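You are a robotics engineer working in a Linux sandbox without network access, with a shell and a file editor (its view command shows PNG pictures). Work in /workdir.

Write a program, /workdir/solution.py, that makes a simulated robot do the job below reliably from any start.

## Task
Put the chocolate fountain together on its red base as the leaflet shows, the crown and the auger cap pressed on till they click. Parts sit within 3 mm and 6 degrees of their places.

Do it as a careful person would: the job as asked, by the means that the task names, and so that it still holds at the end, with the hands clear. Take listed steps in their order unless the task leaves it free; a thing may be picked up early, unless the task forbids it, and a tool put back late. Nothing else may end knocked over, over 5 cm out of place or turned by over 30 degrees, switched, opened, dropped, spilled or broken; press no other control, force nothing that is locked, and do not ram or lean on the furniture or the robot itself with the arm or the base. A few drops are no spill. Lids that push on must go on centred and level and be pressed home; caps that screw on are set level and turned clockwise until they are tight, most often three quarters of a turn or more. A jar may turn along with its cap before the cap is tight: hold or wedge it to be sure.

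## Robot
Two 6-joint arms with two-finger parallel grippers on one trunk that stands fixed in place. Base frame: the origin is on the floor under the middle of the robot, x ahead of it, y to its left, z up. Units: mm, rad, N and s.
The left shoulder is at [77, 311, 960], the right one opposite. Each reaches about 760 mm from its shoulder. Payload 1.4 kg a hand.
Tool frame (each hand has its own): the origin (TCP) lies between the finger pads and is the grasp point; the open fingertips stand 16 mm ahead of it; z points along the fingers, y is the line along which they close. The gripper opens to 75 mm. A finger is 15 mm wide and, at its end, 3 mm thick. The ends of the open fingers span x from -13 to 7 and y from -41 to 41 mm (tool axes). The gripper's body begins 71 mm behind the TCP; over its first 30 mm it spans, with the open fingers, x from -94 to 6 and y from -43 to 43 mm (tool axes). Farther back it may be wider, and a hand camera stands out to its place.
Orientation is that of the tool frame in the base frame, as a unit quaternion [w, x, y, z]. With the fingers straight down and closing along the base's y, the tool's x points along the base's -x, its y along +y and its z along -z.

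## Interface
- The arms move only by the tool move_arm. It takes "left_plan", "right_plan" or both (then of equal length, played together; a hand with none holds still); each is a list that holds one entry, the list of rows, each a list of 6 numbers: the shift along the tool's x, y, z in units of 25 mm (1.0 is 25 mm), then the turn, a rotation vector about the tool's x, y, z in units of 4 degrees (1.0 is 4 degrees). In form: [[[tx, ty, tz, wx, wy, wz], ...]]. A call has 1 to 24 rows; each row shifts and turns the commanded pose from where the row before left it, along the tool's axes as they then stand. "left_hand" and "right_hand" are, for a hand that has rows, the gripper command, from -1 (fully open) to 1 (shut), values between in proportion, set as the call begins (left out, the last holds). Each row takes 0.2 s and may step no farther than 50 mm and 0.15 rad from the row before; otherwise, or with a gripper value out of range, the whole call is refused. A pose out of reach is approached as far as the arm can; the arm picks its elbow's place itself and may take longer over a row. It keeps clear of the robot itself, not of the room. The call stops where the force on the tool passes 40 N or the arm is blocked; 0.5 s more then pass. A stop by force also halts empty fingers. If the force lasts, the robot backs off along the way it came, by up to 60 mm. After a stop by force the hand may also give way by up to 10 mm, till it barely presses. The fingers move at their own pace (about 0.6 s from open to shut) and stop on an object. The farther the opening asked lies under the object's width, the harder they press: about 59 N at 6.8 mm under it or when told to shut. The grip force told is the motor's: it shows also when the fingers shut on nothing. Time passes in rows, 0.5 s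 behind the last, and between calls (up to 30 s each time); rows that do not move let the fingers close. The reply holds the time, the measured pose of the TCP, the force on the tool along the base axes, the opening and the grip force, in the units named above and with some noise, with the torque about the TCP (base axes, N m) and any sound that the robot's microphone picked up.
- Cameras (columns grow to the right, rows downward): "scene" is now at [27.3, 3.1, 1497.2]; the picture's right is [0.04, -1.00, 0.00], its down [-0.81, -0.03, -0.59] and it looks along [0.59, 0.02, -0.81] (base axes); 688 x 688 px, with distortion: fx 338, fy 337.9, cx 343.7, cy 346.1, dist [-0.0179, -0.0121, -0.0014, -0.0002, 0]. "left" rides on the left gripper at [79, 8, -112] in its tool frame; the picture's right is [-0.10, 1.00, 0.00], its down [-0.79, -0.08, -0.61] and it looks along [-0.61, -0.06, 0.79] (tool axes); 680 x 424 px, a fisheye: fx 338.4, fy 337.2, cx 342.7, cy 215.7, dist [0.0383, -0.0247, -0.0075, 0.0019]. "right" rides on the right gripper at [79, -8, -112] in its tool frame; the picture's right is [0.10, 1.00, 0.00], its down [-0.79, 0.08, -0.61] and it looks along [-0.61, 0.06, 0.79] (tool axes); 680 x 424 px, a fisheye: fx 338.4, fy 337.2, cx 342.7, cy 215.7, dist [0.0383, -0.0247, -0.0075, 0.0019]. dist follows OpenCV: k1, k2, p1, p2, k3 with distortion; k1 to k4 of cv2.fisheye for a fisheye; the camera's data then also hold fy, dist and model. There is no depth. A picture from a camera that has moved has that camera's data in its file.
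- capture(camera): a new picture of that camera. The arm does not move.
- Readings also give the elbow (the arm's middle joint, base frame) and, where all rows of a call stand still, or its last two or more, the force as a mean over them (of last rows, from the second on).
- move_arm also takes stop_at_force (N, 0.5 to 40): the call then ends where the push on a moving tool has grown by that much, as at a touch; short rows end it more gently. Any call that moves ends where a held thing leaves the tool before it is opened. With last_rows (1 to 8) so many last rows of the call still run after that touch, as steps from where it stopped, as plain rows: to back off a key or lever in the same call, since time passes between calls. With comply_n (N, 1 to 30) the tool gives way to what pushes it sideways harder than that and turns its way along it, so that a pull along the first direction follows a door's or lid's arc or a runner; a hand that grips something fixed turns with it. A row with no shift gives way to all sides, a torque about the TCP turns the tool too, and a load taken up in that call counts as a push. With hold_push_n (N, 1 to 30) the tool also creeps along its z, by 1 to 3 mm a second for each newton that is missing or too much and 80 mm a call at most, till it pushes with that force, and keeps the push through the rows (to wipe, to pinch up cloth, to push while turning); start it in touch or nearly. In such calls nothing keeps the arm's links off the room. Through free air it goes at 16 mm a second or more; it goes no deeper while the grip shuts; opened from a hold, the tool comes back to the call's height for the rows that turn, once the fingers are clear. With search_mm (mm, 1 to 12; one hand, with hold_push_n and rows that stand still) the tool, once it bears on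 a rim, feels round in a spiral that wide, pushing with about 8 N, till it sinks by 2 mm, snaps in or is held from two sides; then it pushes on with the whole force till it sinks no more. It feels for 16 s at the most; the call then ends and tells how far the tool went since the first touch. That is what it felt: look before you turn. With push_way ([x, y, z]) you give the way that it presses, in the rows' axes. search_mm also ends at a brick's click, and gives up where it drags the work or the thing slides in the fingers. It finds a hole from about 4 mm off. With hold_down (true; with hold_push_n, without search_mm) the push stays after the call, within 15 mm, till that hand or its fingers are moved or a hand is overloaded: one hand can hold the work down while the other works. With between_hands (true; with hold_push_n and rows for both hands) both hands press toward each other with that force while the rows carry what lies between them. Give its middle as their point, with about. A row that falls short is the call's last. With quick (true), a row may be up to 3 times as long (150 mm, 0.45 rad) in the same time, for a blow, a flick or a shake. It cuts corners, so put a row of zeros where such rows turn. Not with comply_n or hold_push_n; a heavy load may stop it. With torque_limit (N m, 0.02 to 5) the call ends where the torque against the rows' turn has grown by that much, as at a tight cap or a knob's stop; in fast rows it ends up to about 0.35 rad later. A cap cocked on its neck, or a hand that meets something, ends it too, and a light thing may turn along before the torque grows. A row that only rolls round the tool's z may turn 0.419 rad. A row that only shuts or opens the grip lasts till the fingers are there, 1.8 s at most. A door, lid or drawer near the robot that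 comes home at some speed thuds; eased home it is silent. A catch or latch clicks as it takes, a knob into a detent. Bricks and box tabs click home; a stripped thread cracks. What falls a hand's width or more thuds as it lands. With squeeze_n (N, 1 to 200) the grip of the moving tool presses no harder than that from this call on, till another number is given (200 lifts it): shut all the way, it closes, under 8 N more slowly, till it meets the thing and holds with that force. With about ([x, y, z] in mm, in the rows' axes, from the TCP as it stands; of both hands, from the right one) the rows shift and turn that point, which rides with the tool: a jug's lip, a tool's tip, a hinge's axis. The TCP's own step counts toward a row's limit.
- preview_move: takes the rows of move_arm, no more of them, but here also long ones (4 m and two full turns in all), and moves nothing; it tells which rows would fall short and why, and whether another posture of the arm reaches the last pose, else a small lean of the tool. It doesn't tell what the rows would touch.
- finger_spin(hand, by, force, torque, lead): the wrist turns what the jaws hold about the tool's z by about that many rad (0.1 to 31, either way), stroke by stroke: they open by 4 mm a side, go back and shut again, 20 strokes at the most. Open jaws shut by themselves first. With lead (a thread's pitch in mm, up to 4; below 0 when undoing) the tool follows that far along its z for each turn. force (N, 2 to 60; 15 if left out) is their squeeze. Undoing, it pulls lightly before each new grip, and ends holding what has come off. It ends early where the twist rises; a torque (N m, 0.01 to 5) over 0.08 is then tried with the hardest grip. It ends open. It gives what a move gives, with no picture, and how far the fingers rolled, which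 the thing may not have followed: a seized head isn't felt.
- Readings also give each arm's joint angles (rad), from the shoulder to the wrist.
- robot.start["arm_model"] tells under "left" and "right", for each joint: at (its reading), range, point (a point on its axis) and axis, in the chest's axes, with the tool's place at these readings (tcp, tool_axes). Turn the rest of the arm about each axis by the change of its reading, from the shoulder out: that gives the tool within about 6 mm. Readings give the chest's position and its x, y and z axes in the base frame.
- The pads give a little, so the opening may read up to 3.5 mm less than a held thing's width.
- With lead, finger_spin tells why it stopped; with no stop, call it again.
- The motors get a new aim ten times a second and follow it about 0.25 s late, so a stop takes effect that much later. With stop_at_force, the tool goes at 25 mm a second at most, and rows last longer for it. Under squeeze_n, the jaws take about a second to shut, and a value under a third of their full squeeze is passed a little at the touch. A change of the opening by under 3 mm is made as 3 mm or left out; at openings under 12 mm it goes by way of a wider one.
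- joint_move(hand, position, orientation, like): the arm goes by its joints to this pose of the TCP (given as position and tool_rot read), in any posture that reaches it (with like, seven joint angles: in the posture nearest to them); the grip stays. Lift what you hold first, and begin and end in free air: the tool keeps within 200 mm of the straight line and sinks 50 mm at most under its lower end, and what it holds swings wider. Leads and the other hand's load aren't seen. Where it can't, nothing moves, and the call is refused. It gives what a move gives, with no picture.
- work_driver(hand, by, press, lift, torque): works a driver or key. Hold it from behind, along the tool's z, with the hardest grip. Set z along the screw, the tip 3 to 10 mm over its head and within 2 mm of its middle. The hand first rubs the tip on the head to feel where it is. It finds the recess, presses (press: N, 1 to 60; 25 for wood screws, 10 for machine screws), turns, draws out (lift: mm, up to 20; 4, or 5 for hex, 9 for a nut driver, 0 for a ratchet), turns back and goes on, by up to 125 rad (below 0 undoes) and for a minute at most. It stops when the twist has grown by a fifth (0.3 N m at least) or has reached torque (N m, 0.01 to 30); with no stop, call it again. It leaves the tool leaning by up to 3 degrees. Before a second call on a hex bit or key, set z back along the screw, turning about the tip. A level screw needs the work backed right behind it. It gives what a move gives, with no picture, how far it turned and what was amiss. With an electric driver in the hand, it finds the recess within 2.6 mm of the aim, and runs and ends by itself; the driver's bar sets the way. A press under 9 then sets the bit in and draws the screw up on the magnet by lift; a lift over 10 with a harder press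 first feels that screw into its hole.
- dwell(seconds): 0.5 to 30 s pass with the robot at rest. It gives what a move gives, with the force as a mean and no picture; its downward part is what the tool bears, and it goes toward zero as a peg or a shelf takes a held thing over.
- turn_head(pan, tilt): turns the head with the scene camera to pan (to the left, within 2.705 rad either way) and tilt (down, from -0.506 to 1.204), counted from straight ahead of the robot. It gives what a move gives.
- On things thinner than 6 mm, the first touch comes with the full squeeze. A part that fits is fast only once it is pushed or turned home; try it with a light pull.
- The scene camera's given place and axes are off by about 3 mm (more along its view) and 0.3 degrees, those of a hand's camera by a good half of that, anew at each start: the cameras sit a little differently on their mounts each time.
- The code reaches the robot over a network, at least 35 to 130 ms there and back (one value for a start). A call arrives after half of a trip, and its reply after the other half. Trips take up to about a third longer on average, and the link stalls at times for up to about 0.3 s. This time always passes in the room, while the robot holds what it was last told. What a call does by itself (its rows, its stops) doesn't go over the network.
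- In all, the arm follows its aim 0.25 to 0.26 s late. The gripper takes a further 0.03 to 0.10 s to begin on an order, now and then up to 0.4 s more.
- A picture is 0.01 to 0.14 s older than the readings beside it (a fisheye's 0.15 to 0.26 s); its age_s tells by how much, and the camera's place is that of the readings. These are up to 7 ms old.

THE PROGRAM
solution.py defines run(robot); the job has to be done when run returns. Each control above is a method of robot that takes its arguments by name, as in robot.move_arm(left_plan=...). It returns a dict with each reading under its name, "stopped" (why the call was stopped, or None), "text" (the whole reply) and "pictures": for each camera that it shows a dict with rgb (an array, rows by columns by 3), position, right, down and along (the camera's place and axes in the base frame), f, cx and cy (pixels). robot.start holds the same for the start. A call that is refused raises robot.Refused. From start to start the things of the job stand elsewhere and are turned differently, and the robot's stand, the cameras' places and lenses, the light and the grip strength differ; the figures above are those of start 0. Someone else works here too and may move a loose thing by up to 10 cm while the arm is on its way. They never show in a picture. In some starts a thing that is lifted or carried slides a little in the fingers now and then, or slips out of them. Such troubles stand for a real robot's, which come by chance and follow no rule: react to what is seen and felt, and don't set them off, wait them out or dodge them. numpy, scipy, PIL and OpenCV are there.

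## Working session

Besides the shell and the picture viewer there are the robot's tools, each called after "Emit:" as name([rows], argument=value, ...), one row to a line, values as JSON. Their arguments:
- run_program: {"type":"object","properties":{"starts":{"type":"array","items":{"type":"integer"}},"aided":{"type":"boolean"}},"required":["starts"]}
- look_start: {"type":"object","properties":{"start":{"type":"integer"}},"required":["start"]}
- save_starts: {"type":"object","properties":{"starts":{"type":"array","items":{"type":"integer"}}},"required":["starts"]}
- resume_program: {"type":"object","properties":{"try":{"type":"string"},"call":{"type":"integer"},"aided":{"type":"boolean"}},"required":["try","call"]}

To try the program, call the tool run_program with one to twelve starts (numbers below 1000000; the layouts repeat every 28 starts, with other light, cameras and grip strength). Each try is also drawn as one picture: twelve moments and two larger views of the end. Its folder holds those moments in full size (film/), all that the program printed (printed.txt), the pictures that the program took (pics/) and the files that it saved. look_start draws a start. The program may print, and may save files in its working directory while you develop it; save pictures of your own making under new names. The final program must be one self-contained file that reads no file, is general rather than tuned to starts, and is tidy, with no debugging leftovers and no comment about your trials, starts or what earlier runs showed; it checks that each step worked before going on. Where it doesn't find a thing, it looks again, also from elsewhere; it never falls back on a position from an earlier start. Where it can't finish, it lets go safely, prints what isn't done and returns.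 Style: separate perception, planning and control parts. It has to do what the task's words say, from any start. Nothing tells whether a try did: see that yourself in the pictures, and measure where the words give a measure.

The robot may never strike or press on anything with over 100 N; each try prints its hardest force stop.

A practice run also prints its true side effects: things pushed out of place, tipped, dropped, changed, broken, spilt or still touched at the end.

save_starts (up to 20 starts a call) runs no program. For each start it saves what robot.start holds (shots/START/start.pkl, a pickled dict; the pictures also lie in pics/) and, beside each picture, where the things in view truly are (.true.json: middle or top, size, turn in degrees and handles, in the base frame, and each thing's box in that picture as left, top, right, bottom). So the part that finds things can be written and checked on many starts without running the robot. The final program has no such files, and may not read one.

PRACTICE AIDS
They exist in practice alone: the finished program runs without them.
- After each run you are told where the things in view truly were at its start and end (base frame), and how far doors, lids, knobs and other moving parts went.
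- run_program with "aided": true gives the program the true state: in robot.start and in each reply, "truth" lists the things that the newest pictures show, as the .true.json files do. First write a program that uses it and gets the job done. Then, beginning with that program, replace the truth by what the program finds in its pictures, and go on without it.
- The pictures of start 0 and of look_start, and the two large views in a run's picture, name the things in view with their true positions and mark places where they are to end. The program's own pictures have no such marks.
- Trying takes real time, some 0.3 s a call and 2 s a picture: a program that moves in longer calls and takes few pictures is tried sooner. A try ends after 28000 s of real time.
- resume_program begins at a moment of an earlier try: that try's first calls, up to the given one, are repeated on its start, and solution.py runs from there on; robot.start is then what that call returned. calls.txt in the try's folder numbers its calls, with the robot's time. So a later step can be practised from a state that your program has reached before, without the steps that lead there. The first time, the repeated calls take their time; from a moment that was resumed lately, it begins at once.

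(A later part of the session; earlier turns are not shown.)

```bash
cd /workdir; ls; ls runs | tail -30; wc -l src/*.py; ls runs/026_start56 runs/026_start56/pics; cat runs/026_start56/printed.txt | tail -30
```

```text
build.sh
dev
pics
runs
shots
solution.py
src
start0
018_start51
018_start53
019_start46
020_start30
020_start33
020_start34
020_start35
020_start36
020_start39
020_start41
020_start42
020_start46
020_start49
021_start35
022_start35
023_start35
024_start35
025_start35
026_start55
026_start56
026_start57
026_start58
026_start59
026_start60
026_start61
026_start62
026_start63
026_start64
026_start65
026_start66
    91 src/0_head.py
   263 src/1_models.py
   500 src/2_perception.py
   219 src/3_finding.py
   373 src/4_planning.py
   303 src/5_control.py
   282 src/6_job.py
  2031 total
runs/026_start56:
calls.txt
film
film.png
log.pkl
pics
printed.txt
snap.pkl
solution.py
trace.txt

runs/026_start56/pics:
000_left.json
000_left.png
000_right.json
000_right.png
000_scene.json
000_scene.png
006_scene.json
006_scene.png
, line 1022, in within
    planes = ConvexHull(points).equations
             ~~~~~~~~~~^^^^^^^^
  File "scipy/spatial/_qhull.pyx", line 2492, in scipy.spatial._qhull.ConvexHull.__init__
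  File "scipy/spatial/_qhull.pyx", line 280, in scipy.spatial._qhull._Qhull.__init__
ValueError: No points given

wall 38 cpu 13
```

```bash
cd /workdir; cat src/3_finding.py
```

```text
def ramp(value, start, end):
    return np.clip((value - start) / (end - start), 0, 1)


class Survey:
    """Looks over the table in one view for parts that stand upright, and for what else is on it."""

    AREA = np.array([[130, -620], [850, 620]])
    TILE = 40
    SURE = 0.76
    CLIPPED = 246

    def __init__(self, world, view):
        self.world, self.view = world, view
        camera = world.pose(view)
        self.eye, self.back = camera[:3, 3], inverse(camera)
        self.hidden = world.hider(self.eye)
        self.colours = self.sort_colours()

    def pixels(self, points):
        return self.view.pixels(apply(self.back, points))

    def sees(self, points):
        return self.view.shows(apply(self.back, points)) & ~self.hidden(points)

    def sample(self, image, pixels):
        u, v = (np.clip(pixels[..., i] + 0.5, 0, self.view.size[i] - 1).astype(np.int32) for i in (0, 1))
        return image[v, u]

    def sort_colours(self):
        """How well each pixel fits each named colour, judged against the table's own."""
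        rgb = cv2.GaussianBlur(self.view.rgb, (0, 0), 0.8)
        logs = np.log(rgb + 12)
        middle = box(np.arange(250, 600, 8), np.arange(-260, 300, 8), [TABLE])
        samples = self.sample(logs, self.pixels(middle[self.sees(middle)])).reshape(-1, 3)
        samples = samples if len(samples) > 50 else logs[::8, ::8].reshape(-1, 3)
        green = samples @ [-0.5, 1, -0.5]
        difference = logs - np.median(samples[green >= np.median(green)], 0)
        # An overexposed channel may be as bright as the table would be there.
        clipped = (rgb > self.CLIPPED) & (rgb.min(2, keepdims=True) < self.CLIPPED)
        restored = np.where(clipped, difference.max(2, keepdims=True), difference)
        hues = np.float32([[0.5, -1, 0.5], [1, 0, -1], [1 / 3] * 3])
        (pink, warm, light), (off_green, off_grey, _) = (np.moveaxis(d @ hues.T, 2, 0) for d in (difference, restored))
        neutral = ramp(np.abs(warm), 0.25, 0.12)
        rough = cv2.morphologyEx(light, cv2.MORPH_GRADIENT, np.ones((3, 3), np.uint8))
        plain = neutral * ramp(light, -0.7, -0.45) * ramp(rough, 0.2, 0.08)
        table = ramp(np.abs(off_green), 0.05, 0.03) * plain
        return {"red": ramp(pink, 0.15, 0.3) * ramp(warm, 0.3, 0.6),
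                "wood": ramp(warm, 0.12, 0.25) * ramp(pink, 0.2, 0.1) * ramp(light, -0.8, -0.55),
                "dark": ramp(light, -0.35, -0.8) * neutral,
                "steel": ramp(pink, 0.02, 0.05) * neutral * ramp(light, -1.1, -0.7),
                "plain": plain, "table": table, "bare": table * ramp(off_grey, 0.06, 0.02)}

    def rings(self, kind, spot):
        """The points of the part's coloured rings that would show, and a ring of table round it."""
        shape, a = SHAPES[kind], np.linspace(0, 2 * np.pi, 20, endpoint=False)
        for r, z, colour in COLOURS[kind] + [(shape.radius + 10.5, 0, "table")]:
            points = np.c_[r * np.cos(a), r * np.sin(a), np.full(len(a), z)]
            points = points[~shape.hides(points, self.eye - spot)]
            if len(points):
                yield points + spot, colour

    def match(self, kind, spot, shifts, careful=False):
        """How much edges and colours speak for the part at spot + each shift.

        A careful match leaves out what known things hide."""
        shape, view, eye = SHAPES[kind], self.view, self.eye - spot

        def placed(points):
            pixels = self.pixels(points)
            return pixels + np.tensordot(shifts, self.pixels(points + np.eye(3)[:, None]) - pixels, 1)

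        def shown(points):
            return self.sees(points) if careful else np.ones(len(points), bool)

        rings = [(points[shown(points)], colour) for points, colour in self.rings(kind, spot)]
        if len(rings) < 2 or any(len(points) == 0 for points, _ in rings):
            return np.zeros(len(shifts))
        *own, around = [self.sample(self.colours[colour], placed(points)).mean(1) for points, colour in rings]
        likely = (np.mean(own, 0) > 0.25) & (around > 0.2)
        score = likely * 0.3 * (np.mean(own, 0) + around)
        if likely.any():
            points, tangents = shape.outline(eye, World.SPACING * np.linalg.norm(eye) / view.focal[0])
            keep = np.flatnonzero(~shape.hides(points, eye))
            keep = keep[::1 + len(keep) // 100]
            seen = shown(points[keep] + spot)
            if seen.mean() < 0.55:
                return np.zeros(len(shifts))
            points, tangents, shifts = points[keep[seen]] + spot, tangents[keep[seen]], shifts[likely]
            normals = view.normals(apply(self.back, points), tangents @ self.back[:3, :3].T)
            score[likely] += view.edginess(placed(points), normals).mean(1)
        return score

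    def best_near(self, kind, spot, span, careful=False):
        pixel = np.linalg.norm(self.eye - spot) / self.view.focal[0]
        steps = np.linspace(-span / 2, span / 2, int((2.5 if careful else 1.1) * span / pixel) + 2)
        shifts = box(steps, steps, [0])
        score = self.match(kind, spot, shifts, careful)
        return score.max(), spot + shifts[score.argmax()]

    def find(self, parts):
        """Looks for parts whose place is not known, and puts those it finds into the world."""
        tiles = box(*(np.arange(low, high, self.TILE) for low, high in self.AREA.T), [TABLE])
        tiles = tiles[self.view.shows(apply(self.back, tiles))]
        table = tiles[self.sample(self.colours["table"], self.pixels(tiles)) > 0.5]
        tiles = tiles[np.any(np.linalg.norm(tiles[:, None] - table, axis=2) < 125, 1)]
        leads = []
        for kind in dict.fromkeys(part.kind for part in parts):
            peaks = sorted((self.best_near(kind, tile, self.TILE) for tile in tiles), key=lambda peak: -peak[0])
            leads += [(kind, spot) for score, spot in peaks[:12] if score > 0.45]
        missing = list(parts)
        while missing:
            wanted = {part.kind: part for part in missing}
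            leads = [(kind, spot) for kind, spot in leads
                     if kind in wanted and self.world.room(spot) > SHAPES[kind].radius - 4]
            matches = [self.best_near(kind, spot, 6, careful=True) for kind, spot in leads]
            scores = [score - 0.15 * self.world.misses(kind, spot) for (kind, _), (score, spot) in zip(leads, matches)]
            if max(scores, default=0) < self.SURE:
                break
            best = np.argmax(scores)
            part = wanted[leads.pop(best)[0]]
            self.world.put(part, frame(matches[best][1]), ON_TABLE)
            hidden = self.world.hider(self.eye)
            fit = self.world.fit(self.view, part, hidden)
            if fit and fit.good:
                missing.remove(part)
                self.hidden = hidden
            else:
                self.world.forget(part)
        return missing

    def silhouette(self, bodies):
        """The pixels that convex bodies and their shadows cover."""
        mask = np.zeros(self.view.size[::-1], np.uint8)
        for points in bodies:
            cv2.fillConvexPoly(mask, cv2.convexHull(np.rint(self.pixels(points)).astype(np.int32)), 1)
        return cv2.dilate(mask, cv2.getStructuringElement(cv2.MORPH_ELLIPSE, (15, 15))) > 0

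    def bare_table(self):
        """The pixels of the table's colour, but for stretches that are overexposed all over."""
        stretches, count = ndimage.label(ndimage.binary_opening(self.colours["bare"] > 0.5, np.ones((3, 3))))
        clipped = ndimage.mean(self.view.smooth.max(2) > self.CLIPPED, stretches, np.arange(1, count + 1))
        return np.r_[False, clipped < 0.8][stretches]

    def clutter(self, earlier=None):
        """How high unknown things may stand on the table; what the parts hide is taken from an earlier look."""
        bodies = {part: apply(self.world.pose(part), part.shape.surface(12)) for part in self.world.parts}
        known = self.silhouette([box(PLATE[:, 0], np.linspace(*PLATE[:, 1], 9), PLATE[:, 2]), *bodies.values()])
        green = self.bare_table()
        taken = np.array([~green, ~green & (self.colours["plain"] < 0.5)]) & ~known
        if earlier:
            new = [part for part in self.world.carried(None) if earlier.distance(self.world.pose(part)[:3, 3]) < 0]
            new += [other for part in new for other in self.world.carried(part)]
            taken |= earlier.taken & known & ~self.silhouette(bodies[part] for part in new)
        xs, ys = (np.arange(low, high, Clutter.CELL) for low, high in self.AREA.T)
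        cells = box(xs, ys, [TABLE]).reshape(len(xs), len(ys), 3)

        def heights(mask, thinnest, highest):
            mask = ndimage.binary_opening(mask, np.ones((thinnest, thinnest)))
            patches = ndimage.label(mask, np.ones((3, 3)))[0]
            mask = ndimage.binary_dilation(mask & (np.bincount(patches.ravel()) > 25)[patches], iterations=2)
            levels = [self.sample(mask, self.pixels(cells + UP * z)) for z in np.arange(0, highest, Clutter.CELL)]
            return np.cumprod(levels, 0).sum(0) * Clutter.CELL

        def within(points, margin):
            planes = ConvexHull(points).equations
            return np.all(cells[..., :2] @ planes[:, :2].T + planes[:, 2] < -margin, -1)

        free = self.sample(green, self.pixels(cells)) & self.view.shows(apply(self.back, cells))
        free = ndimage.binary_opening(free, iterations=4)
        top = cells[free][:, :2]
        on_table, beside = within(top, 12), ~within(top, 0) & (cells[..., 0] > top[:, 0].min())
        result = on_table * heights(taken[0], 1, 150) + beside * heights(taken[1], 9, 70)
        edge = self.back_edge(free | (self.world.room(cells) < 0), self.sample(taken[0], self.pixels(cells)))
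        behind = np.arange(len(xs))[:, None] - edge
        result = np.where(behind > -3, np.clip(2 * Clutter.CELL * (behind + 1), 0, 270), result)
        return Clutter(self.AREA[0], result, on_table, taken)

    @staticmethod
    def back_edge(free, taken):
        """For each column of cells, the row where the free table ends and the leaflets lean back."""
        rows, columns = np.indices(free.shape)
        last = np.max(rows * free, 0)
        shown = np.flatnonzero(free.any(0) & np.all(taken | (np.abs(rows - last - 3) > 1), 0))
        edge = np.full(len(last), len(free))
        for side in ("previous", "next") if len(shown) > 1 else ():
            edge = np.fmin(edge, interp1d(shown, last[shown], side, bounds_error=False)(columns[0]))
        return ndimage.grey_closing(np.where(free.any(0), np.maximum(edge, last), 2 * len(free)), 21)


class Clutter:
    """The things that are no parts of the fountain, as heights over a grid on the table."""

    CELL = 6

    def __init__(self, corner, heights, on_table, taken):
        self.corner, self.heights = np.r_[corner, TABLE], heights
        self.taken = taken      # the pixels of the scene camera that they cover
        filled = np.arange(0, 340, self.CELL) < heights[..., None]
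        self.field = ndimage.distance_transform_edt(~filled).astype(np.float32) * self.CELL - self.CELL / 2
        self.bare = ndimage.distance_transform_edt(on_table & (heights == 0)) * self.CELL
        self.rim = ndimage.distance_transform_edt(on_table) * self.CELL

    def cell(self, points):
        index = np.rint((points - self.corner) / self.CELL).astype(int)
        return tuple(np.moveaxis(np.clip(index, 0, np.array(self.field.shape) - 1), -1, 0))

    def distance(self, points):
        return self.field[self.cell(points)]

    def free_round(self, spots):
        """The radius of bare table round each spot."""
        return self.bare[self.cell(spots)[:2]]

    def inland(self, points):
        """How far the points are from the table's edges."""
        return self.rim[self.cell(points)[:2]]
```

View /workdir/runs/026_start56/pics/006_scene.png

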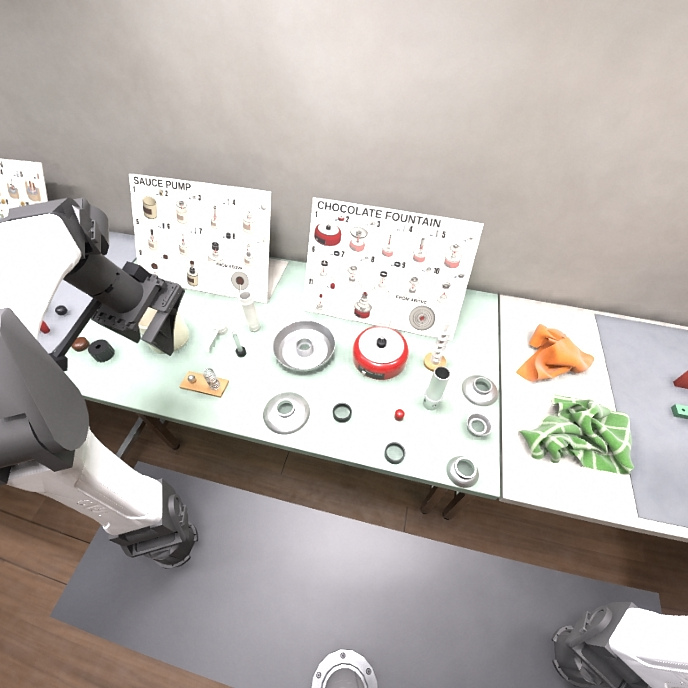

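```bash
cd /workdir; cat src/0_head.py; cat src/6_job.py; cat dev/lib.py; cat dev/wrap.py
```

```text
"""Puts the chocolate fountain together on its red base.

Models      the parts as bodies of revolution, the arms and the hands
Perception  finds the parts, and fits their outlines to every picture to track
            both the parts and the errors of the arms' readings
Planning    chooses arms, grips, viewpoints and free paths
Control     moves the soft arms onto planned poses and checks every step

Lengths are in mm, angles in rad; poses are 4 x 4 frames in the robot's base frame.
"""
import contextlib
import functools
import itertools
from dataclasses import dataclass

import cv2
import numpy as np
from scipy import ndimage
from scipy.interpolate import interp1d
from scipy.spatial import ConvexHull
from scipy.spatial.transform import Rotation, Slerp

SIDES = ("left", "right")
DEG = np.pi / 180
UP = np.array([0.0, 0.0, 1.0])


# ============================================================== Geometry

def unit(v):
    v = np.asarray(v, float)
    return v / (np.linalg.norm(v, axis=-1, keepdims=True) + 1e-12)


def turn(rotvec):
    return Rotation.from_rotvec(rotvec).as_matrix()


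def rotvec(rotation):
    return Rotation.from_matrix(rotation).as_rotvec()


def frame(position=(0, 0, 0), rotation=np.eye(3)):
    position, rotation = np.asarray(position, float), np.asarray(rotation, float)
    pose = np.zeros(np.broadcast_shapes(position.shape[:-1], rotation.shape[:-2]) + (4, 4))
    pose[..., :3, :3], pose[..., :3, 3], pose[..., 3, 3] = rotation, position, 1
    return pose


def nudge(twist):
    """The frame that is shifted by twist[:3] and turned by twist[3:]."""
    return frame(twist[:3], cv2.Rodrigues(np.array(twist[3:], float))[0])


def inverse(pose):
    back = np.swapaxes(pose[..., :3, :3], -1, -2)
    return frame(-(back @ pose[..., :3, 3:])[..., 0], back)


def apply(pose, points):
    """Points (n x 3) carried by one frame or by a stack of frames."""
    return np.asarray(points, float) @ np.swapaxes(pose[..., :3, :3], -1, -2) + pose[..., None, :3, 3]


def skew(v):
    return np.array([[0, -v[2], v[1]], [v[2], 0, -v[0]], [-v[1], v[0], 0]])


def adjoint(pose):
    """Takes a twist in the pose's own axes to the axes that the pose is given in."""
    rotation = pose[:3, :3]
    return np.block([[rotation, skew(pose[:3, 3]) @ rotation], [np.zeros((3, 3)), rotation]])


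def aligning(start, end):
    """The shortest rotation that takes one direction to another."""
    axis = np.cross(start, end)
    return turn(unit(axis) * np.arctan2(np.linalg.norm(axis), np.dot(start, end)))


def angle_between(a, b):
    return np.arctan2(np.linalg.norm(np.cross(a, b), axis=-1), np.sum(a * b, axis=-1))


def hand_rotation(yaw, tilt):
    """Fingers that close horizontally and lean from the vertical by tilt, towards yaw."""
    yaw, tilt = np.broadcast_arrays(yaw, tilt)
    ahead = np.stack([np.cos(yaw), np.sin(yaw), 0 * yaw], -1)
    along = ahead * np.sin(tilt)[..., None] - UP * np.cos(tilt)[..., None]
    across = np.cross(UP, ahead)
    return np.stack([np.cross(across, along), across, along], -1)


# ============================================================== The job

class Assembly:
    """Finds the parts and mounts them one by one."""

    ATTEMPTS = 9    # moves that may pass without a part being mounted
    PRESSING = np.r_[3, 6, np.arange(8, 24, 1.5)]

    def __init__(self, robot):
        self.world = World(robot.start)
        self.planner, self.eyes = Planner(self.world), Eyes(robot, self.world)
        self.hands = {side: Hand(robot, self.world, self.planner, self.eyes, side) for side in SIDES}
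        self.base, self.stand = Part("base"), Part("stand")
        self.stack, self.loose = [self.base], [Part(step.kind) for step in LEAFLET]
        for side in SIDES:
            self.world.fit_fingers(View(side, robot.start["pictures"][side]))

    @property
    def step(self):
        return LEAFLET[len(self.stack) - 1]

    def built(self, kind):
        return next(part for part in self.stack if part.kind == kind)

    def plumb(self):
        """The upright line through the middle of the base."""
        return frame(apply(self.world.pose(self.base), [UP * 45])[0] - UP * 45)

    def axis(self, kind):
        """The line along a part of the stack."""
        if kind == "base":
            return self.plumb
        return lambda: self.world.pose(self.built(kind)) @ frame(-UP * STEP_OF[kind].seat)

    # ---------------------------------------------------------- keeping track of the parts

    def missing(self):
        return [part for part in [self.base, *self.loose] if part not in self.world.parts]

    def search(self, view):
        """Looks in a view for the parts that are missing or no longer where they were."""
        world, fits = self.world, self.world.observe(view)
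        doubted = [part for part, fit in fits.items() if not fit.good and part.parent is None and part.kind in COLOURS]
        if world.carried(self.base):
            doubted = [part for part in doubted if part is not self.base]
            in_sight = [fits[part] for part in self.stack if part in fits]
            if in_sight and good_share(in_sight) < 0.5:
                world.follow(view, self.base)
        wanted = [self.stand if part.kind == "auger" else part for part in self.missing()]
        places = {part: world.pose(part) for part in doubted}
        for part in places:
            world.forget(part)
        wanted = [part for part in dict.fromkeys([*places, *wanted]) if part not in world.parts]
        if wanted:
            for part in Survey(world, view).find(wanted):
                if part in places:
                    world.put(part, places[part], ON_TABLE)
        for part in self.missing():
            if part.kind == "auger" and self.stand in world.parts:
                world.put(part, raised(world.pose(self.stand), 10), ON_PEG, self.stand)

    def look_round(self, thorough, attempt):
        """Looks over the table with both hands' cameras, which also tells the arms' errors."""
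        middle = np.mean([self.world.pose(part)[:3, 3] for part in self.world.carried(None)] or [[450, 0, TABLE]], 0)
        middle[0] += (0, -130, 110)[attempt % 3]
        for hand, inward in zip(self.hands.values(), (-1, 1)):
            for yaw, aside in ((40, -100), (5, 0), (75, 60), (95, -150))[:3 if thorough else 4]:
                if hand.part is None and (thorough or self.missing()):
                    with contextlib.suppress(Trouble):
                        target = middle + [0, aside * inward, 0]
                        hand.travel(self.planner.overlook(hand.side, target, yaw * inward * DEG)[:6])
                    self.search(self.eyes.picture(hand.side))
            hand.park()

    def review(self, attempt):
        """Clears the view and checks from above where everything is."""
        for hand in self.hands.values():
            hand.park()
        scene, earlier = self.eyes.picture("scene"), self.planner.clutter
        self.search(scene)
        if earlier is None or self.missing():
            self.planner.clutter = Survey(self.world, scene).clutter(earlier)
            self.look_round(earlier is None, attempt)
            self.world.observe(scene)
        self.planner.clutter = Survey(self.world, scene).clutter(earlier)
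        if self.base in self.missing() or all(part in self.missing() for part in self.loose
                                              if part.kind == self.step.kind):
            raise Trouble("cannot find: " + ", ".join(part.kind for part in self.missing()))

    def in_place(self, part):
        """Whether the part, as last seen, sits where the present step wants it."""
        placed = inverse(self.plumb()) @ self.world.pose(part)
        off = np.linalg.norm(placed[:3, 3] - UP * (self.step.seat + 1))
        return off < 3 and angle_between(placed[:3, 2], UP) < 6 * DEG

    def shows_after_release(self, part):
        views = [self.eyes.picture(side) for side in SIDES]
        if part in self.eyes.recognise(views):
            return True
        self.world.loosen(part, ASKEW)
        return part in self.eyes.recognise(views)

    # ---------------------------------------------------------- moving the parts

    def lift(self, hand):
        """Raises a held part clear of the table or of the stack."""
        if self.base in self.world.parts and hand.standing(self.plumb)[1] < 25:
            hand.glide(self.plumb, STEP_OF[hand.part.kind].hover + 5)
        else:
            start = hand.pose
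            for height in (6, 15, self.planner.APPROACH):
                hand.reach(raised(start, height))

    def set_down(self, hand, spot=None):
        """Stands the held part on the table, at a given spot or at a handy one."""
        part, step = hand.part, STEP_OF[hand.part.kind]
        spots, costs = self.planner.handy_spots(part, step, self.stack) if spot is None else ([spot], [0])
        tool = self.planner.set_down(hand.side, part, step, self.world.held(part), spots, np.minimum(costs, 50))[1]
        if tool is None:
            raise Trouble(f"there is no room to set the {part.kind} down")
        hand.travel([raised(tool, self.planner.APPROACH)])
        hand.inspect(afresh=True)
        self.lower(hand, (tool @ self.world.held(part))[:3, 3])

    def lower(self, hand, spot):
        """Lets the held part down on to a spot on the table below it."""
        part, line = hand.part, functools.partial(frame, np.r_[spot[:2], TABLE])
        hand.sink(line, 0, hand.inspect)
        hand.ease(line)
        hand.release(frame(np.r_[self.world.pose(part)[:2, 3], TABLE]), None)
        hand.aim_at(part)

    def watch(self, hand, afresh=False):
        """Checks with both hands' cameras how the held part and the stack stand to each other."""
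        for part in self.stack:
            wobbles = afresh and part.kind in STEP_OF[hand.part.kind].gates and part is not self.base
            self.world.loosen(part, WOBBLE if wobbles else STACK_CREEP)
        if hand.inspect(opposite(hand.side), afresh=afresh).isdisjoint(self.stack):
            raise Trouble("the fountain is not where it was")

    def bring_over(self, hand):
        """Carries the held part over the stack, and the other hand to where it can watch."""
        step, held, foot = self.step, self.world.held(hand.part), self.world.pose(self.base)[:3, 3]
        costs = self.planner.place_costs(hand.side, hand.part, step, self.stack, held)
        hand.travel(ranked(carrying(held, foot + UP * (step.hover + 5), self.planner.YAWS), costs)[:4])
        watcher = self.hands[opposite(hand.side)]
        watcher.travel(self.planner.watch(watcher.side, step, foot)[:8], OPEN)
        self.watch(hand, afresh=True)

    def mount(self, hand):
        """Lowers the held part on to the stack, presses it on if it has to click, and lets go."""
        step, part, watch = self.step, hand.part, functools.partial(self.watch, hand)
        self.bring_over(hand)
        hand.snapped, hand.stall = False, 0.0
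        for kind, gate in step.gates.items():
            line = self.axis(kind)
            hand.thread(line, gate, watch)
        seated = hand.sink(line, step.seat, watch)
        hand.ease(line)
        near = hand.standing(line)[0] < step.seat + 10
        if step.click and near and not hand.snapped:
            with contextlib.suppress(Trouble):
                hand.press(hand.pose, self.PRESSING)
        if not near or step.click and not hand.snapped:
            raise Trouble(f"the {part.kind} does not go home")
        if step.click:      # it stays on, whatever follows
            self.add_to_stack(part)
        if part.kind == "cap":
            return self.balance(hand)
        self.leave_centred(hand)
        shows = self.shows_after_release(part)
        if not step.click:
            if not (self.in_place(part) if shows else seated):
                raise Trouble(f"the {part.kind} does not sit in its place")
            self.add_to_stack(part)

    def leave_centred(self, hand):
        with contextlib.suppress(Trouble):
            hand.centre(self.plumb, functools.partial(self.watch, hand))
        self.let_go(hand)

    def let_go(self, hand):
        """Releases the held part on its seat."""
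        seat = self.step.seat if hand.part in self.loose else STEP_OF[hand.part.kind].seat
        over = hand.standing(self.plumb)[0] - seat
        hand.release(frame(self.world.pose(hand.part)[:3, 3] - UP * over), self.base)

    def balance(self, hand):
        """Leaves the capped auger upright; let go a little askew, it tips against the tower and is righted again."""
        cap, grasp = hand.part, frame(rotation=hand.pose[:3, :3]) @ frame(-self.world.held(hand.part)[:3, 3])
        for attempt in range(self.ATTEMPTS):
            if attempt:
                hand.close_on(cap, STEP_OF[cap.kind], lambda: frame(self.world.pose(cap)[:3, 3]) @ grasp)
            self.leave_centred(hand)
            hand.wait(10)
            self.world.loosen(cap, TIPPING)
            if not self.shows_after_release(cap):
                raise Trouble("the cap does not show on the auger")
            if np.linalg.norm((self.world.pose(cap) - self.plumb())[:2, 3]) < 1.8:
                return
        raise Trouble("the auger keeps leaning against the tower")

    def add_to_stack(self, part):
        self.loose[self.loose.index(part)] = self.loose[0]
        del self.loose[0]
        self.stack.append(part)
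        if part.kind == "tower":    # it has righted the auger
            self.world.put(self.built("auger"), self.world.pose(part), ON_PEG, self.base)

    def pick_next(self, attempt):
        """Grips the part that is to be carried next; returns the hand and the transfer."""
        for transfer in self.planner.next_transfers(self.loose, self.stack, look_ahead=attempt < 4):
            with contextlib.suppress(NoPath):
                self.hands[transfer.side].pick(transfer)
                return self.hands[transfer.side], transfer
        raise Trouble(f"the {self.step.kind} is out of reach")

    def advance(self, attempt):
        """Carries one part on to the stack, or to a better place on the table."""
        self.review(attempt)
        for hand in self.hands.values():
            if hand.part:
                once_more = hand.part.kind == self.step.kind and attempt % 2
                return self.mount(hand) if once_more else self.set_down(hand)
        hand, transfer = self.pick_next(attempt)
        gripped_at, on_table = hand.grip_height(), self.world.pose(hand.part)[2, 3] < TABLE + 3
        self.lift(hand)
        hand.inspect(afresh=True)
        if on_table and hand.grip_height() > gripped_at + 12:
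            self.lower(hand, self.world.pose(hand.part)[:3, 3])
            raise Trouble(f"the {transfer.part.kind} has slid in the fingers")
        if transfer.stopover is None:
            self.mount(hand)
        else:
            self.set_down(hand, transfer.stopover)
            self.planner.tried.clear()

    def withdraw(self, hand):
        """Gets a hand out from among the things after any trouble."""
        hand.lead, hand.stall = np.zeros(6), 0.0
        if hand.part in self.stack:
            self.let_go(hand)
        if hand.part:
            hand.grip(0)
            if hand.state.gap > 4:
                return self.lift(hand)
            self.world.forget(hand.part)
        if hand.state.gap < hand.opening - 4:
            hand.grip(hand.opening)
        if self.planner.obstacles(hand.side).clearance(hand.state.q, hand.state.gap) < 20:
            hand.reach(self.planner.before(hand.pose))

    def tries(self, action, *arguments):
        """Does an action, and clears the hands if it goes wrong."""
        try:
            action(*arguments)
        except Trouble as trouble:
            print("Trouble:", trouble)
            for hand in self.hands.values():
                with contextlib.suppress(Trouble):
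                    self.withdraw(hand)

    def run(self):
        attempt = 0
        while self.loose and attempt < self.ATTEMPTS:
            left = len(self.loose)
            self.tries(self.advance, attempt)
            attempt = attempt + 1 if len(self.loose) == left else 0
        for hand in 3 * list(self.hands.values()):
            if hand.part:
                self.tries(self.set_down, hand)
            self.tries(hand.park)
        if self.loose:
            print("Not mounted:", ", ".join(part.kind for part in self.loose))
        else:
            print("All parts are mounted.")


def run(robot):
    Assembly(robot).run()
import glob,pickle,time,json,os,sys
for _f in sorted(glob.glob('/workdir/src/[0-8]_*.py')): exec(compile(open(_f).read(),_f,'exec'))
np.set_printoptions(suppress=True,precision=2,linewidth=200)
NAMES={'fountain base':'base','fountain basin':'basin','fountain auger':'auger','fountain tower':'tower','large tier':'large tier','medium tier':'medium tier','small tier':'small tier','tier spacer':'spacer','fountain crown':'crown','auger cap':'cap'}
def truth_parts(things):
    out=[]
    for t in things:
        if t['name'] in NAMES:
            out.append((NAMES[t['name']],np.array([t['centre'][0],t['centre'][1],t['foot_top_z'][0]])))
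            if t['name']=='fountain auger': out.append(('stand',np.array([t['centre'][0],t['centre'][1],730.])))
    return out
def overlay(world,view,fits=None,k=2,dots=True):
    im=cv2.resize((255*(view.rgb[...,::-1]/255.)**0.85).astype(np.uint8),None,fx=k,fy=k,interpolation=cv2.INTER_CUBIC)
    hidden=world.hider(world.pose(view)[:3,3]); labels=[]
    for p in world.parts:
        P,_=world.lines(view,p,hidden)
        if not len(P): continue
        uv=view.pixels(apply(inverse(world.pose(view))@world.pose(p),P)); f=(fits or {}).get(p)
        col=(0,255,255) if f is None else (255,0,255) if f.good else (0,0,255)
        if dots:
            for u in uv: cv2.circle(im,tuple(np.round(((u+.5)*k-.5)*8).astype(int)),5,col,-1,cv2.LINE_AA,3)
        if f: labels.append((uv.mean(0)*k,'%.2f'%f.quality))
    if view.fisheye: im=np.ascontiguousarray(im[::-1,::-1])
    for u,t in labels:
        if view.fisheye: u=np.array(im.shape[1::-1])-u
        cv2.putText(im,t,tuple(u.astype(int)),0,0.45,(255,0,0),1,cv2.LINE_AA)
    return im
def sheet(ims,cols,path):
    h=max(i.shape[0] for i in ims);w=max(i.shape[1] for i in ims)
    ims=[cv2.copyMakeBorder(i,0,h-i.shape[0],0,w-i.shape[1],0) for i in ims]
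    while len(ims)%cols: ims.append(np.zeros_like(ims[0]))
    cv2.imwrite(path,np.vstack([np.hstack(ims[i:i+cols]) for i in range(0,len(ims),cols)]))
_RUNS={}
def rundir(run):
    g=sorted(glob.glob('/workdir/runs/%s*'%run)); return g[0]
def getrun(run):
    if run not in _RUNS:
        d=rundir(run); _RUNS[run]=(d,pickle.load(open(d+'/log.pkl','rb')),pickle.load(open(d+'/snap.pkl','rb')) if os.path.exists(d+'/snap.pkl') else None)
    return _RUNS[run]
def picfile(d,L,n):
    F=sorted((f for f in glob.glob(d+'/pics/*.png') if int(os.path.basename(f).split('_')[0])>0),key=lambda f:int(os.path.basename(f).split('_')[0]))
    return F[sum(1 for e in L[:n] if e[0]=='capture')]
def getview(run,n):
    d,L,_=getrun(run); cam=L[n][1]['camera']; pic=dict(L[n][2]['pictures'][cam]); pic['rgb']=cv2.imread(picfile(d,L,n))[...,::-1]
    return View(cam,pic)
def load(run,n,key=None):
    "world as it was just before the picture of call n was fitted"
    d,L,S=getrun(run); s=S[key or n]; W=World(L[0][2]); parts={i:Part(k,nom) for i,k,nom,_ in s['parts']}
    for i,k,nom,par in s['parts']: parts[i].parent=None if par is None else W.arms[par] if par in SIDES else parts[par]
    W.parts=list(parts.values()); W.belief.mean,W.belief.cov=s['mean'].copy(),s['cov'].copy(); W.belief.blocks={parts.get(k,k):v for k,v in s['blocks'].items()}
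    for sd,a in s['arms'].items(): W.arms[sd].__dict__.update(a)
    v=getview(run,n); W.read_view(v)
    return W,v
def crop_to(W,v,im,kind,k,size):
    p=[p for p in W.parts if p.kind==kind]; p=max(p,key=lambda p:(p.parent is not None,-np.linalg.norm(W.pose(p)[:3,3]-W.pose(v)[:3,3])))
    u=v.pixels(apply(inverse(W.pose(v))@W.pose(p),[[0,0,p.shape.height/2]]))[0]*k
    if v.fisheye: u=np.array(im.shape[1::-1])-u
    return cv2.getRectSubPix(im,size,tuple(map(float,u)))
def reviewed(run,k=0):
    "world, planner and scene view after the k-th review"
    d,L,S=getrun(run); key=sorted(n for n in S if isinstance(n,tuple))[k]
    n=max(n for n in S if isinstance(n,int) and n<=key[1] and S[n]['camera']=='scene')
    if 'after%d'%key[1] in S:
        W,v=load(run,n,'after%d'%key[1]); P=Planner(W); C=Survey(W,v).clutter()
        C.taken=np.unpackbits(S['after%d'%key[1]]['taken'])[:C.taken.size].reshape(C.taken.shape)>0
        P.clutter=Survey(W,v).clutter(C); return W,P,v
    W,v=load(run,n)
    if k==0:
        W=load(run,max(n for n in S if isinstance(n,int) and n<=key[1]))[0]
    W.observe(v); P=Planner(W); P.clutter=Survey(W,v).clutter(); return W,P,v
def clutter_image(W,C):
    h=cv2.applyColorMap(np.clip(C.heights*1.6,0,255).astype(np.uint8),cv2.COLORMAP_TURBO); h[(C.bare>0)]=(60,110,60)
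    h=cv2.resize(h,None,fx=3,fy=3,interpolation=cv2.INTER_NEAREST)
    for p in W.parts:
        q=W.pose(p)[:3,3]; cv2.circle(h,(int((q[1]+620)/2+1),int((q[0]-130)/2+1)),int(p.shape.radius/2),(255,255,255) if p.kind!='cap' else (255,0,255),1)
    return h[::-1,::-1]


# ---- dev only: record and trace
import pickle as _pk, time as _tm, traceback as _tb, os as _os
np.set_printoptions(suppress=True,precision=1,linewidth=220)
_T=[None]; _CNT=[0]
def trace(*a):
    print('[%d]'%_CNT[0],*a,file=_T[0],flush=True)
class _Rec:
    def __init__(s,r):
        s._r=r; s.start=r.start; s.Refused=r.Refused; s.log=[('start',{},{k:v for k,v in r.start.items()})]
    def __getattr__(s,name):
        f=getattr(s._r,name)
        def g(**kw):
            _CNT[0]+=1
            rep=f(**kw); d={k:v for k,v in rep.items() if k!='pictures'}
            d['pictures']={c:{k:v for k,v in p.items() if k!='rgb'} for c,p in (rep.get('pictures') or {}).items()}
            s.log.append((name,kw,d))
            extra=[l for l in rep['text'].split('\n') if not l.startswith(('left_','right_','time','chest','head','left j','right j','taken','every row'))]
            if extra or rep.get('stopped'): trace('   !!',name,rep.get('stopped'),extra)
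            return rep
        return g
def _hook(cls,name,before=None,after=None):
    f=getattr(cls,name,None)
    if f is None: return
    def g(self,*a,**k):
        if before: before(self,*a,**k)
        try: r=f(self,*a,**k)
        except Trouble as e:
            if not getattr(e,'seen',0): trace('TROUBLE in',name,':',e); e.seen=1
            raise
        if after: after(self,r,*a,**k)
        return r
    setattr(cls,name,g)
def _short(k): return {'large tier':'lar','medium tier':'med','small tier':'sml','basin':'bsn','stand':'stn'}.get(k,k[:3])
_FOCUS=set(); _ALL=[True]
def _obs(w,r,view): trace('   see',view.camera[:2],' '.join('%s%s:%.0f%s'%('' if f.good else '!',_short(p.kind),100*f.quality,'/s%.0f'%f.surprise if f.surprise>8 else '') for p,f in r.items() if _ALL[0] or view.camera=='scene' or p.kind in _FOCUS))
def _v(x,n=1): return ','.join('%.*f'%(n,v) for v in x)
def _lead(h): return (h.state.kinematics.tool(h.state.q+h.lead)-h.state.kinematics.tool(h.state.q))[:3,3]
def _steer(h,r,line,drop):
    seen=inverse(line())@h.world.pose(h.part)
    trace('  steer %.1f h=%.1f off %s ln %s stall %.1f lead %s F %s'%(drop,seen[2,3],_v(seen[:2,3]),_v(seen[:2,2]/DEG),h.stall,_v(_lead(h)),_v(h.state.force,0)))
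def _insp(h,r,*a,**kw):
    k=h.world.held(h.part); trace('  held',_v(np.r_[k[:3,3],np.arctan2(-k[0,2],-k[2,2])/DEG]),'gap',h.state.gap,'at',_v(h.world.pose(h.part)[:3,3]))
def _shift(h,r,*a):
    if h.state.push or _PR[0]: trace('  push',h.state.push,'part',_v(h.world.pose(h.part)[:3,3]),'ln',_v(h.world.pose(h.part)[:2,2]/DEG),'lead',_v(_lead(h)),'F',_v(h.state.force))
_PR=[0]
def _focus(*kinds): _FOCUS.clear(); _FOCUS.update(kinds); _ALL[0]=False
def _stack(A,*a,**k):
    W=A.world
    trace('STACK base',_v(W.pose(A.base)[:3,3]),*['| %s %s %.1f'%(_short(p.kind),_v((inverse(A.plumb())@W.pose(p))[:3,3]),angle_between(W.pose(p)[:3,2],UP)/DEG) for p in A.stack[1:][-3:]],'t=%.0f'%(_tm.time()-_T0[0]))
_SNAP={}; _T0=[0]; _LAST={}
def _snap(w,view):
    key=lambda t: t if t is None or isinstance(t,str) else t.side if isinstance(t,ArmState) else id(t)
    _SNAP.setdefault(view.n,dict(camera=view.camera,mean=w.belief.mean.copy(),cov=w.belief.cov.astype(np.float64),blocks={key(k):v for k,v in w.belief.blocks.items()},
        parts=[(id(p),p.kind,p.nominal.copy(),key(p.parent)) for p in w.parts],arms={s:{k:getattr(a,k) for k in('reading','q','lag','weight','levers','push','leftover','gap','force')} for s,a in w.arms.items()}))
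def _review(A,r,*a):
    new=[p for p in A.world.carried(None) if np.linalg.norm(A.world.pose(p)[:3,3]-_LAST.get(p,0))>4]
    _LAST.update({p:A.world.pose(p)[:3,3] for p in new})
    if new: trace('FOUND',*['%s %s'%(_short(p.kind),_v(A.world.pose(p)[:3,3],0)) for p in new])
    _SNAP['review',_CNT[0]]=A.planner.clutter.heights.astype(np.int16)
    class V: n='after%d'%_CNT[0]; camera=''
    _snap(A.world,V); _SNAP[V.n]['taken']=np.packbits(A.planner.clutter.taken)
def install():
    _hook(Eyes,'picture',after=lambda s,r,c:setattr(r,'n',_CNT[0]))
    _hook(World,'observe',before=_snap,after=_obs)
    _hook(Arm,'travel',after=lambda s,r,*a,**k: trace(' travel',s.side,_v(s.pose[:3,3],0),'yaw %.0f tilt %.0f'%(heading(s.pose)/DEG,angle_between(s.pose[:3,2],-UP)/DEG)))
    _hook(Arm,'grip',after=lambda s,r,o,**k: trace(' grip',s.side,o,'gap',s.state.gap,'at',_v(s.pose[:3,3]),'lead',_v(_lead(s))))
    for n in ('reach','send','park'): _hook(Arm,n)
    _hook(Arm,'shift',after=_shift); _hook(Arm,'press',before=lambda *a:_PR.__setitem__(0,1),after=lambda *a:_PR.__setitem__(0,0))
    _hook(Hand,'steer',after=_steer); _hook(Hand,'inspect',after=_insp); _hook(Hand,'aim_at')
    _hook(Assembly,'review',before=lambda *a,**k:_ALL.__setitem__(0,True),after=_review)
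    _hook(Hand,'pick',before=lambda h,t:_focus(t.part.kind) or trace('PICK',t.part.kind,_v(h.world.pose(t.part)[:3,3],0),t.side,'tilt %.0f yaw %.0f cost %.1f'%(t.tilt/DEG,t.yaw/DEG,t.cost),'' if t.stopover is None else 'RELAY to '+_v(t.stopover,0)))
    _hook(Assembly,'mount',before=lambda A,h:_focus(A.step.kind,*A.step.gates) or trace('MOUNT',A.step.kind),after=_stack)
    _hook(Assembly,'set_down',before=lambda *a:trace('SETDOWN')); _hook(Assembly,'advance'); _hook(Assembly,'withdraw',before=lambda A,h:trace('WITHDRAW',h.side,h.state.gap))
    _hook(Assembly,'shows_after_release',after=lambda A,r,p:(r and (p in A.stack or A.in_place(p))) or trace('NOT SEEN SEATED',r)); _hook(World,'follow',after=lambda w,r,*a:trace('NOT THERE, follow',r))
    _hook(Assembly,'lower',before=lambda *a:trace('LOWER')); _hook(Hand,'thread',after=lambda A,r,*a:trace(' threaded'))
    _hook(Hand,'rock',after=_steer); _hook(Hand,'close_on',before=lambda h,p,*a: isinstance(p.parent,Part) and p.kind=='cap' and trace('REGRIP',_v((h.world.pose(p)-h.world.pose(p.parent))[:2,3])))
    _hook(Hand,'sink',after=lambda A,r,*a:trace(' sunk',r))
_run=run
def run(robot):
    _T[0]=open('trace.txt','w'); install(); rec=_Rec(robot); _T0[0]=_tm.time()
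    try: (_DEV or _run)(rec)
    except Exception: print(_tb.format_exc()[-300:]); trace(_tb.format_exc())
    finally:
        _pk.dump(rec.log,open('log.pkl','wb')); _pk.dump(_SNAP,open('snap.pkl','wb')); print('wall %.0f cpu %.0f'%(_tm.time()-_T0[0],_tm.process_time()))
_DEV=None
```

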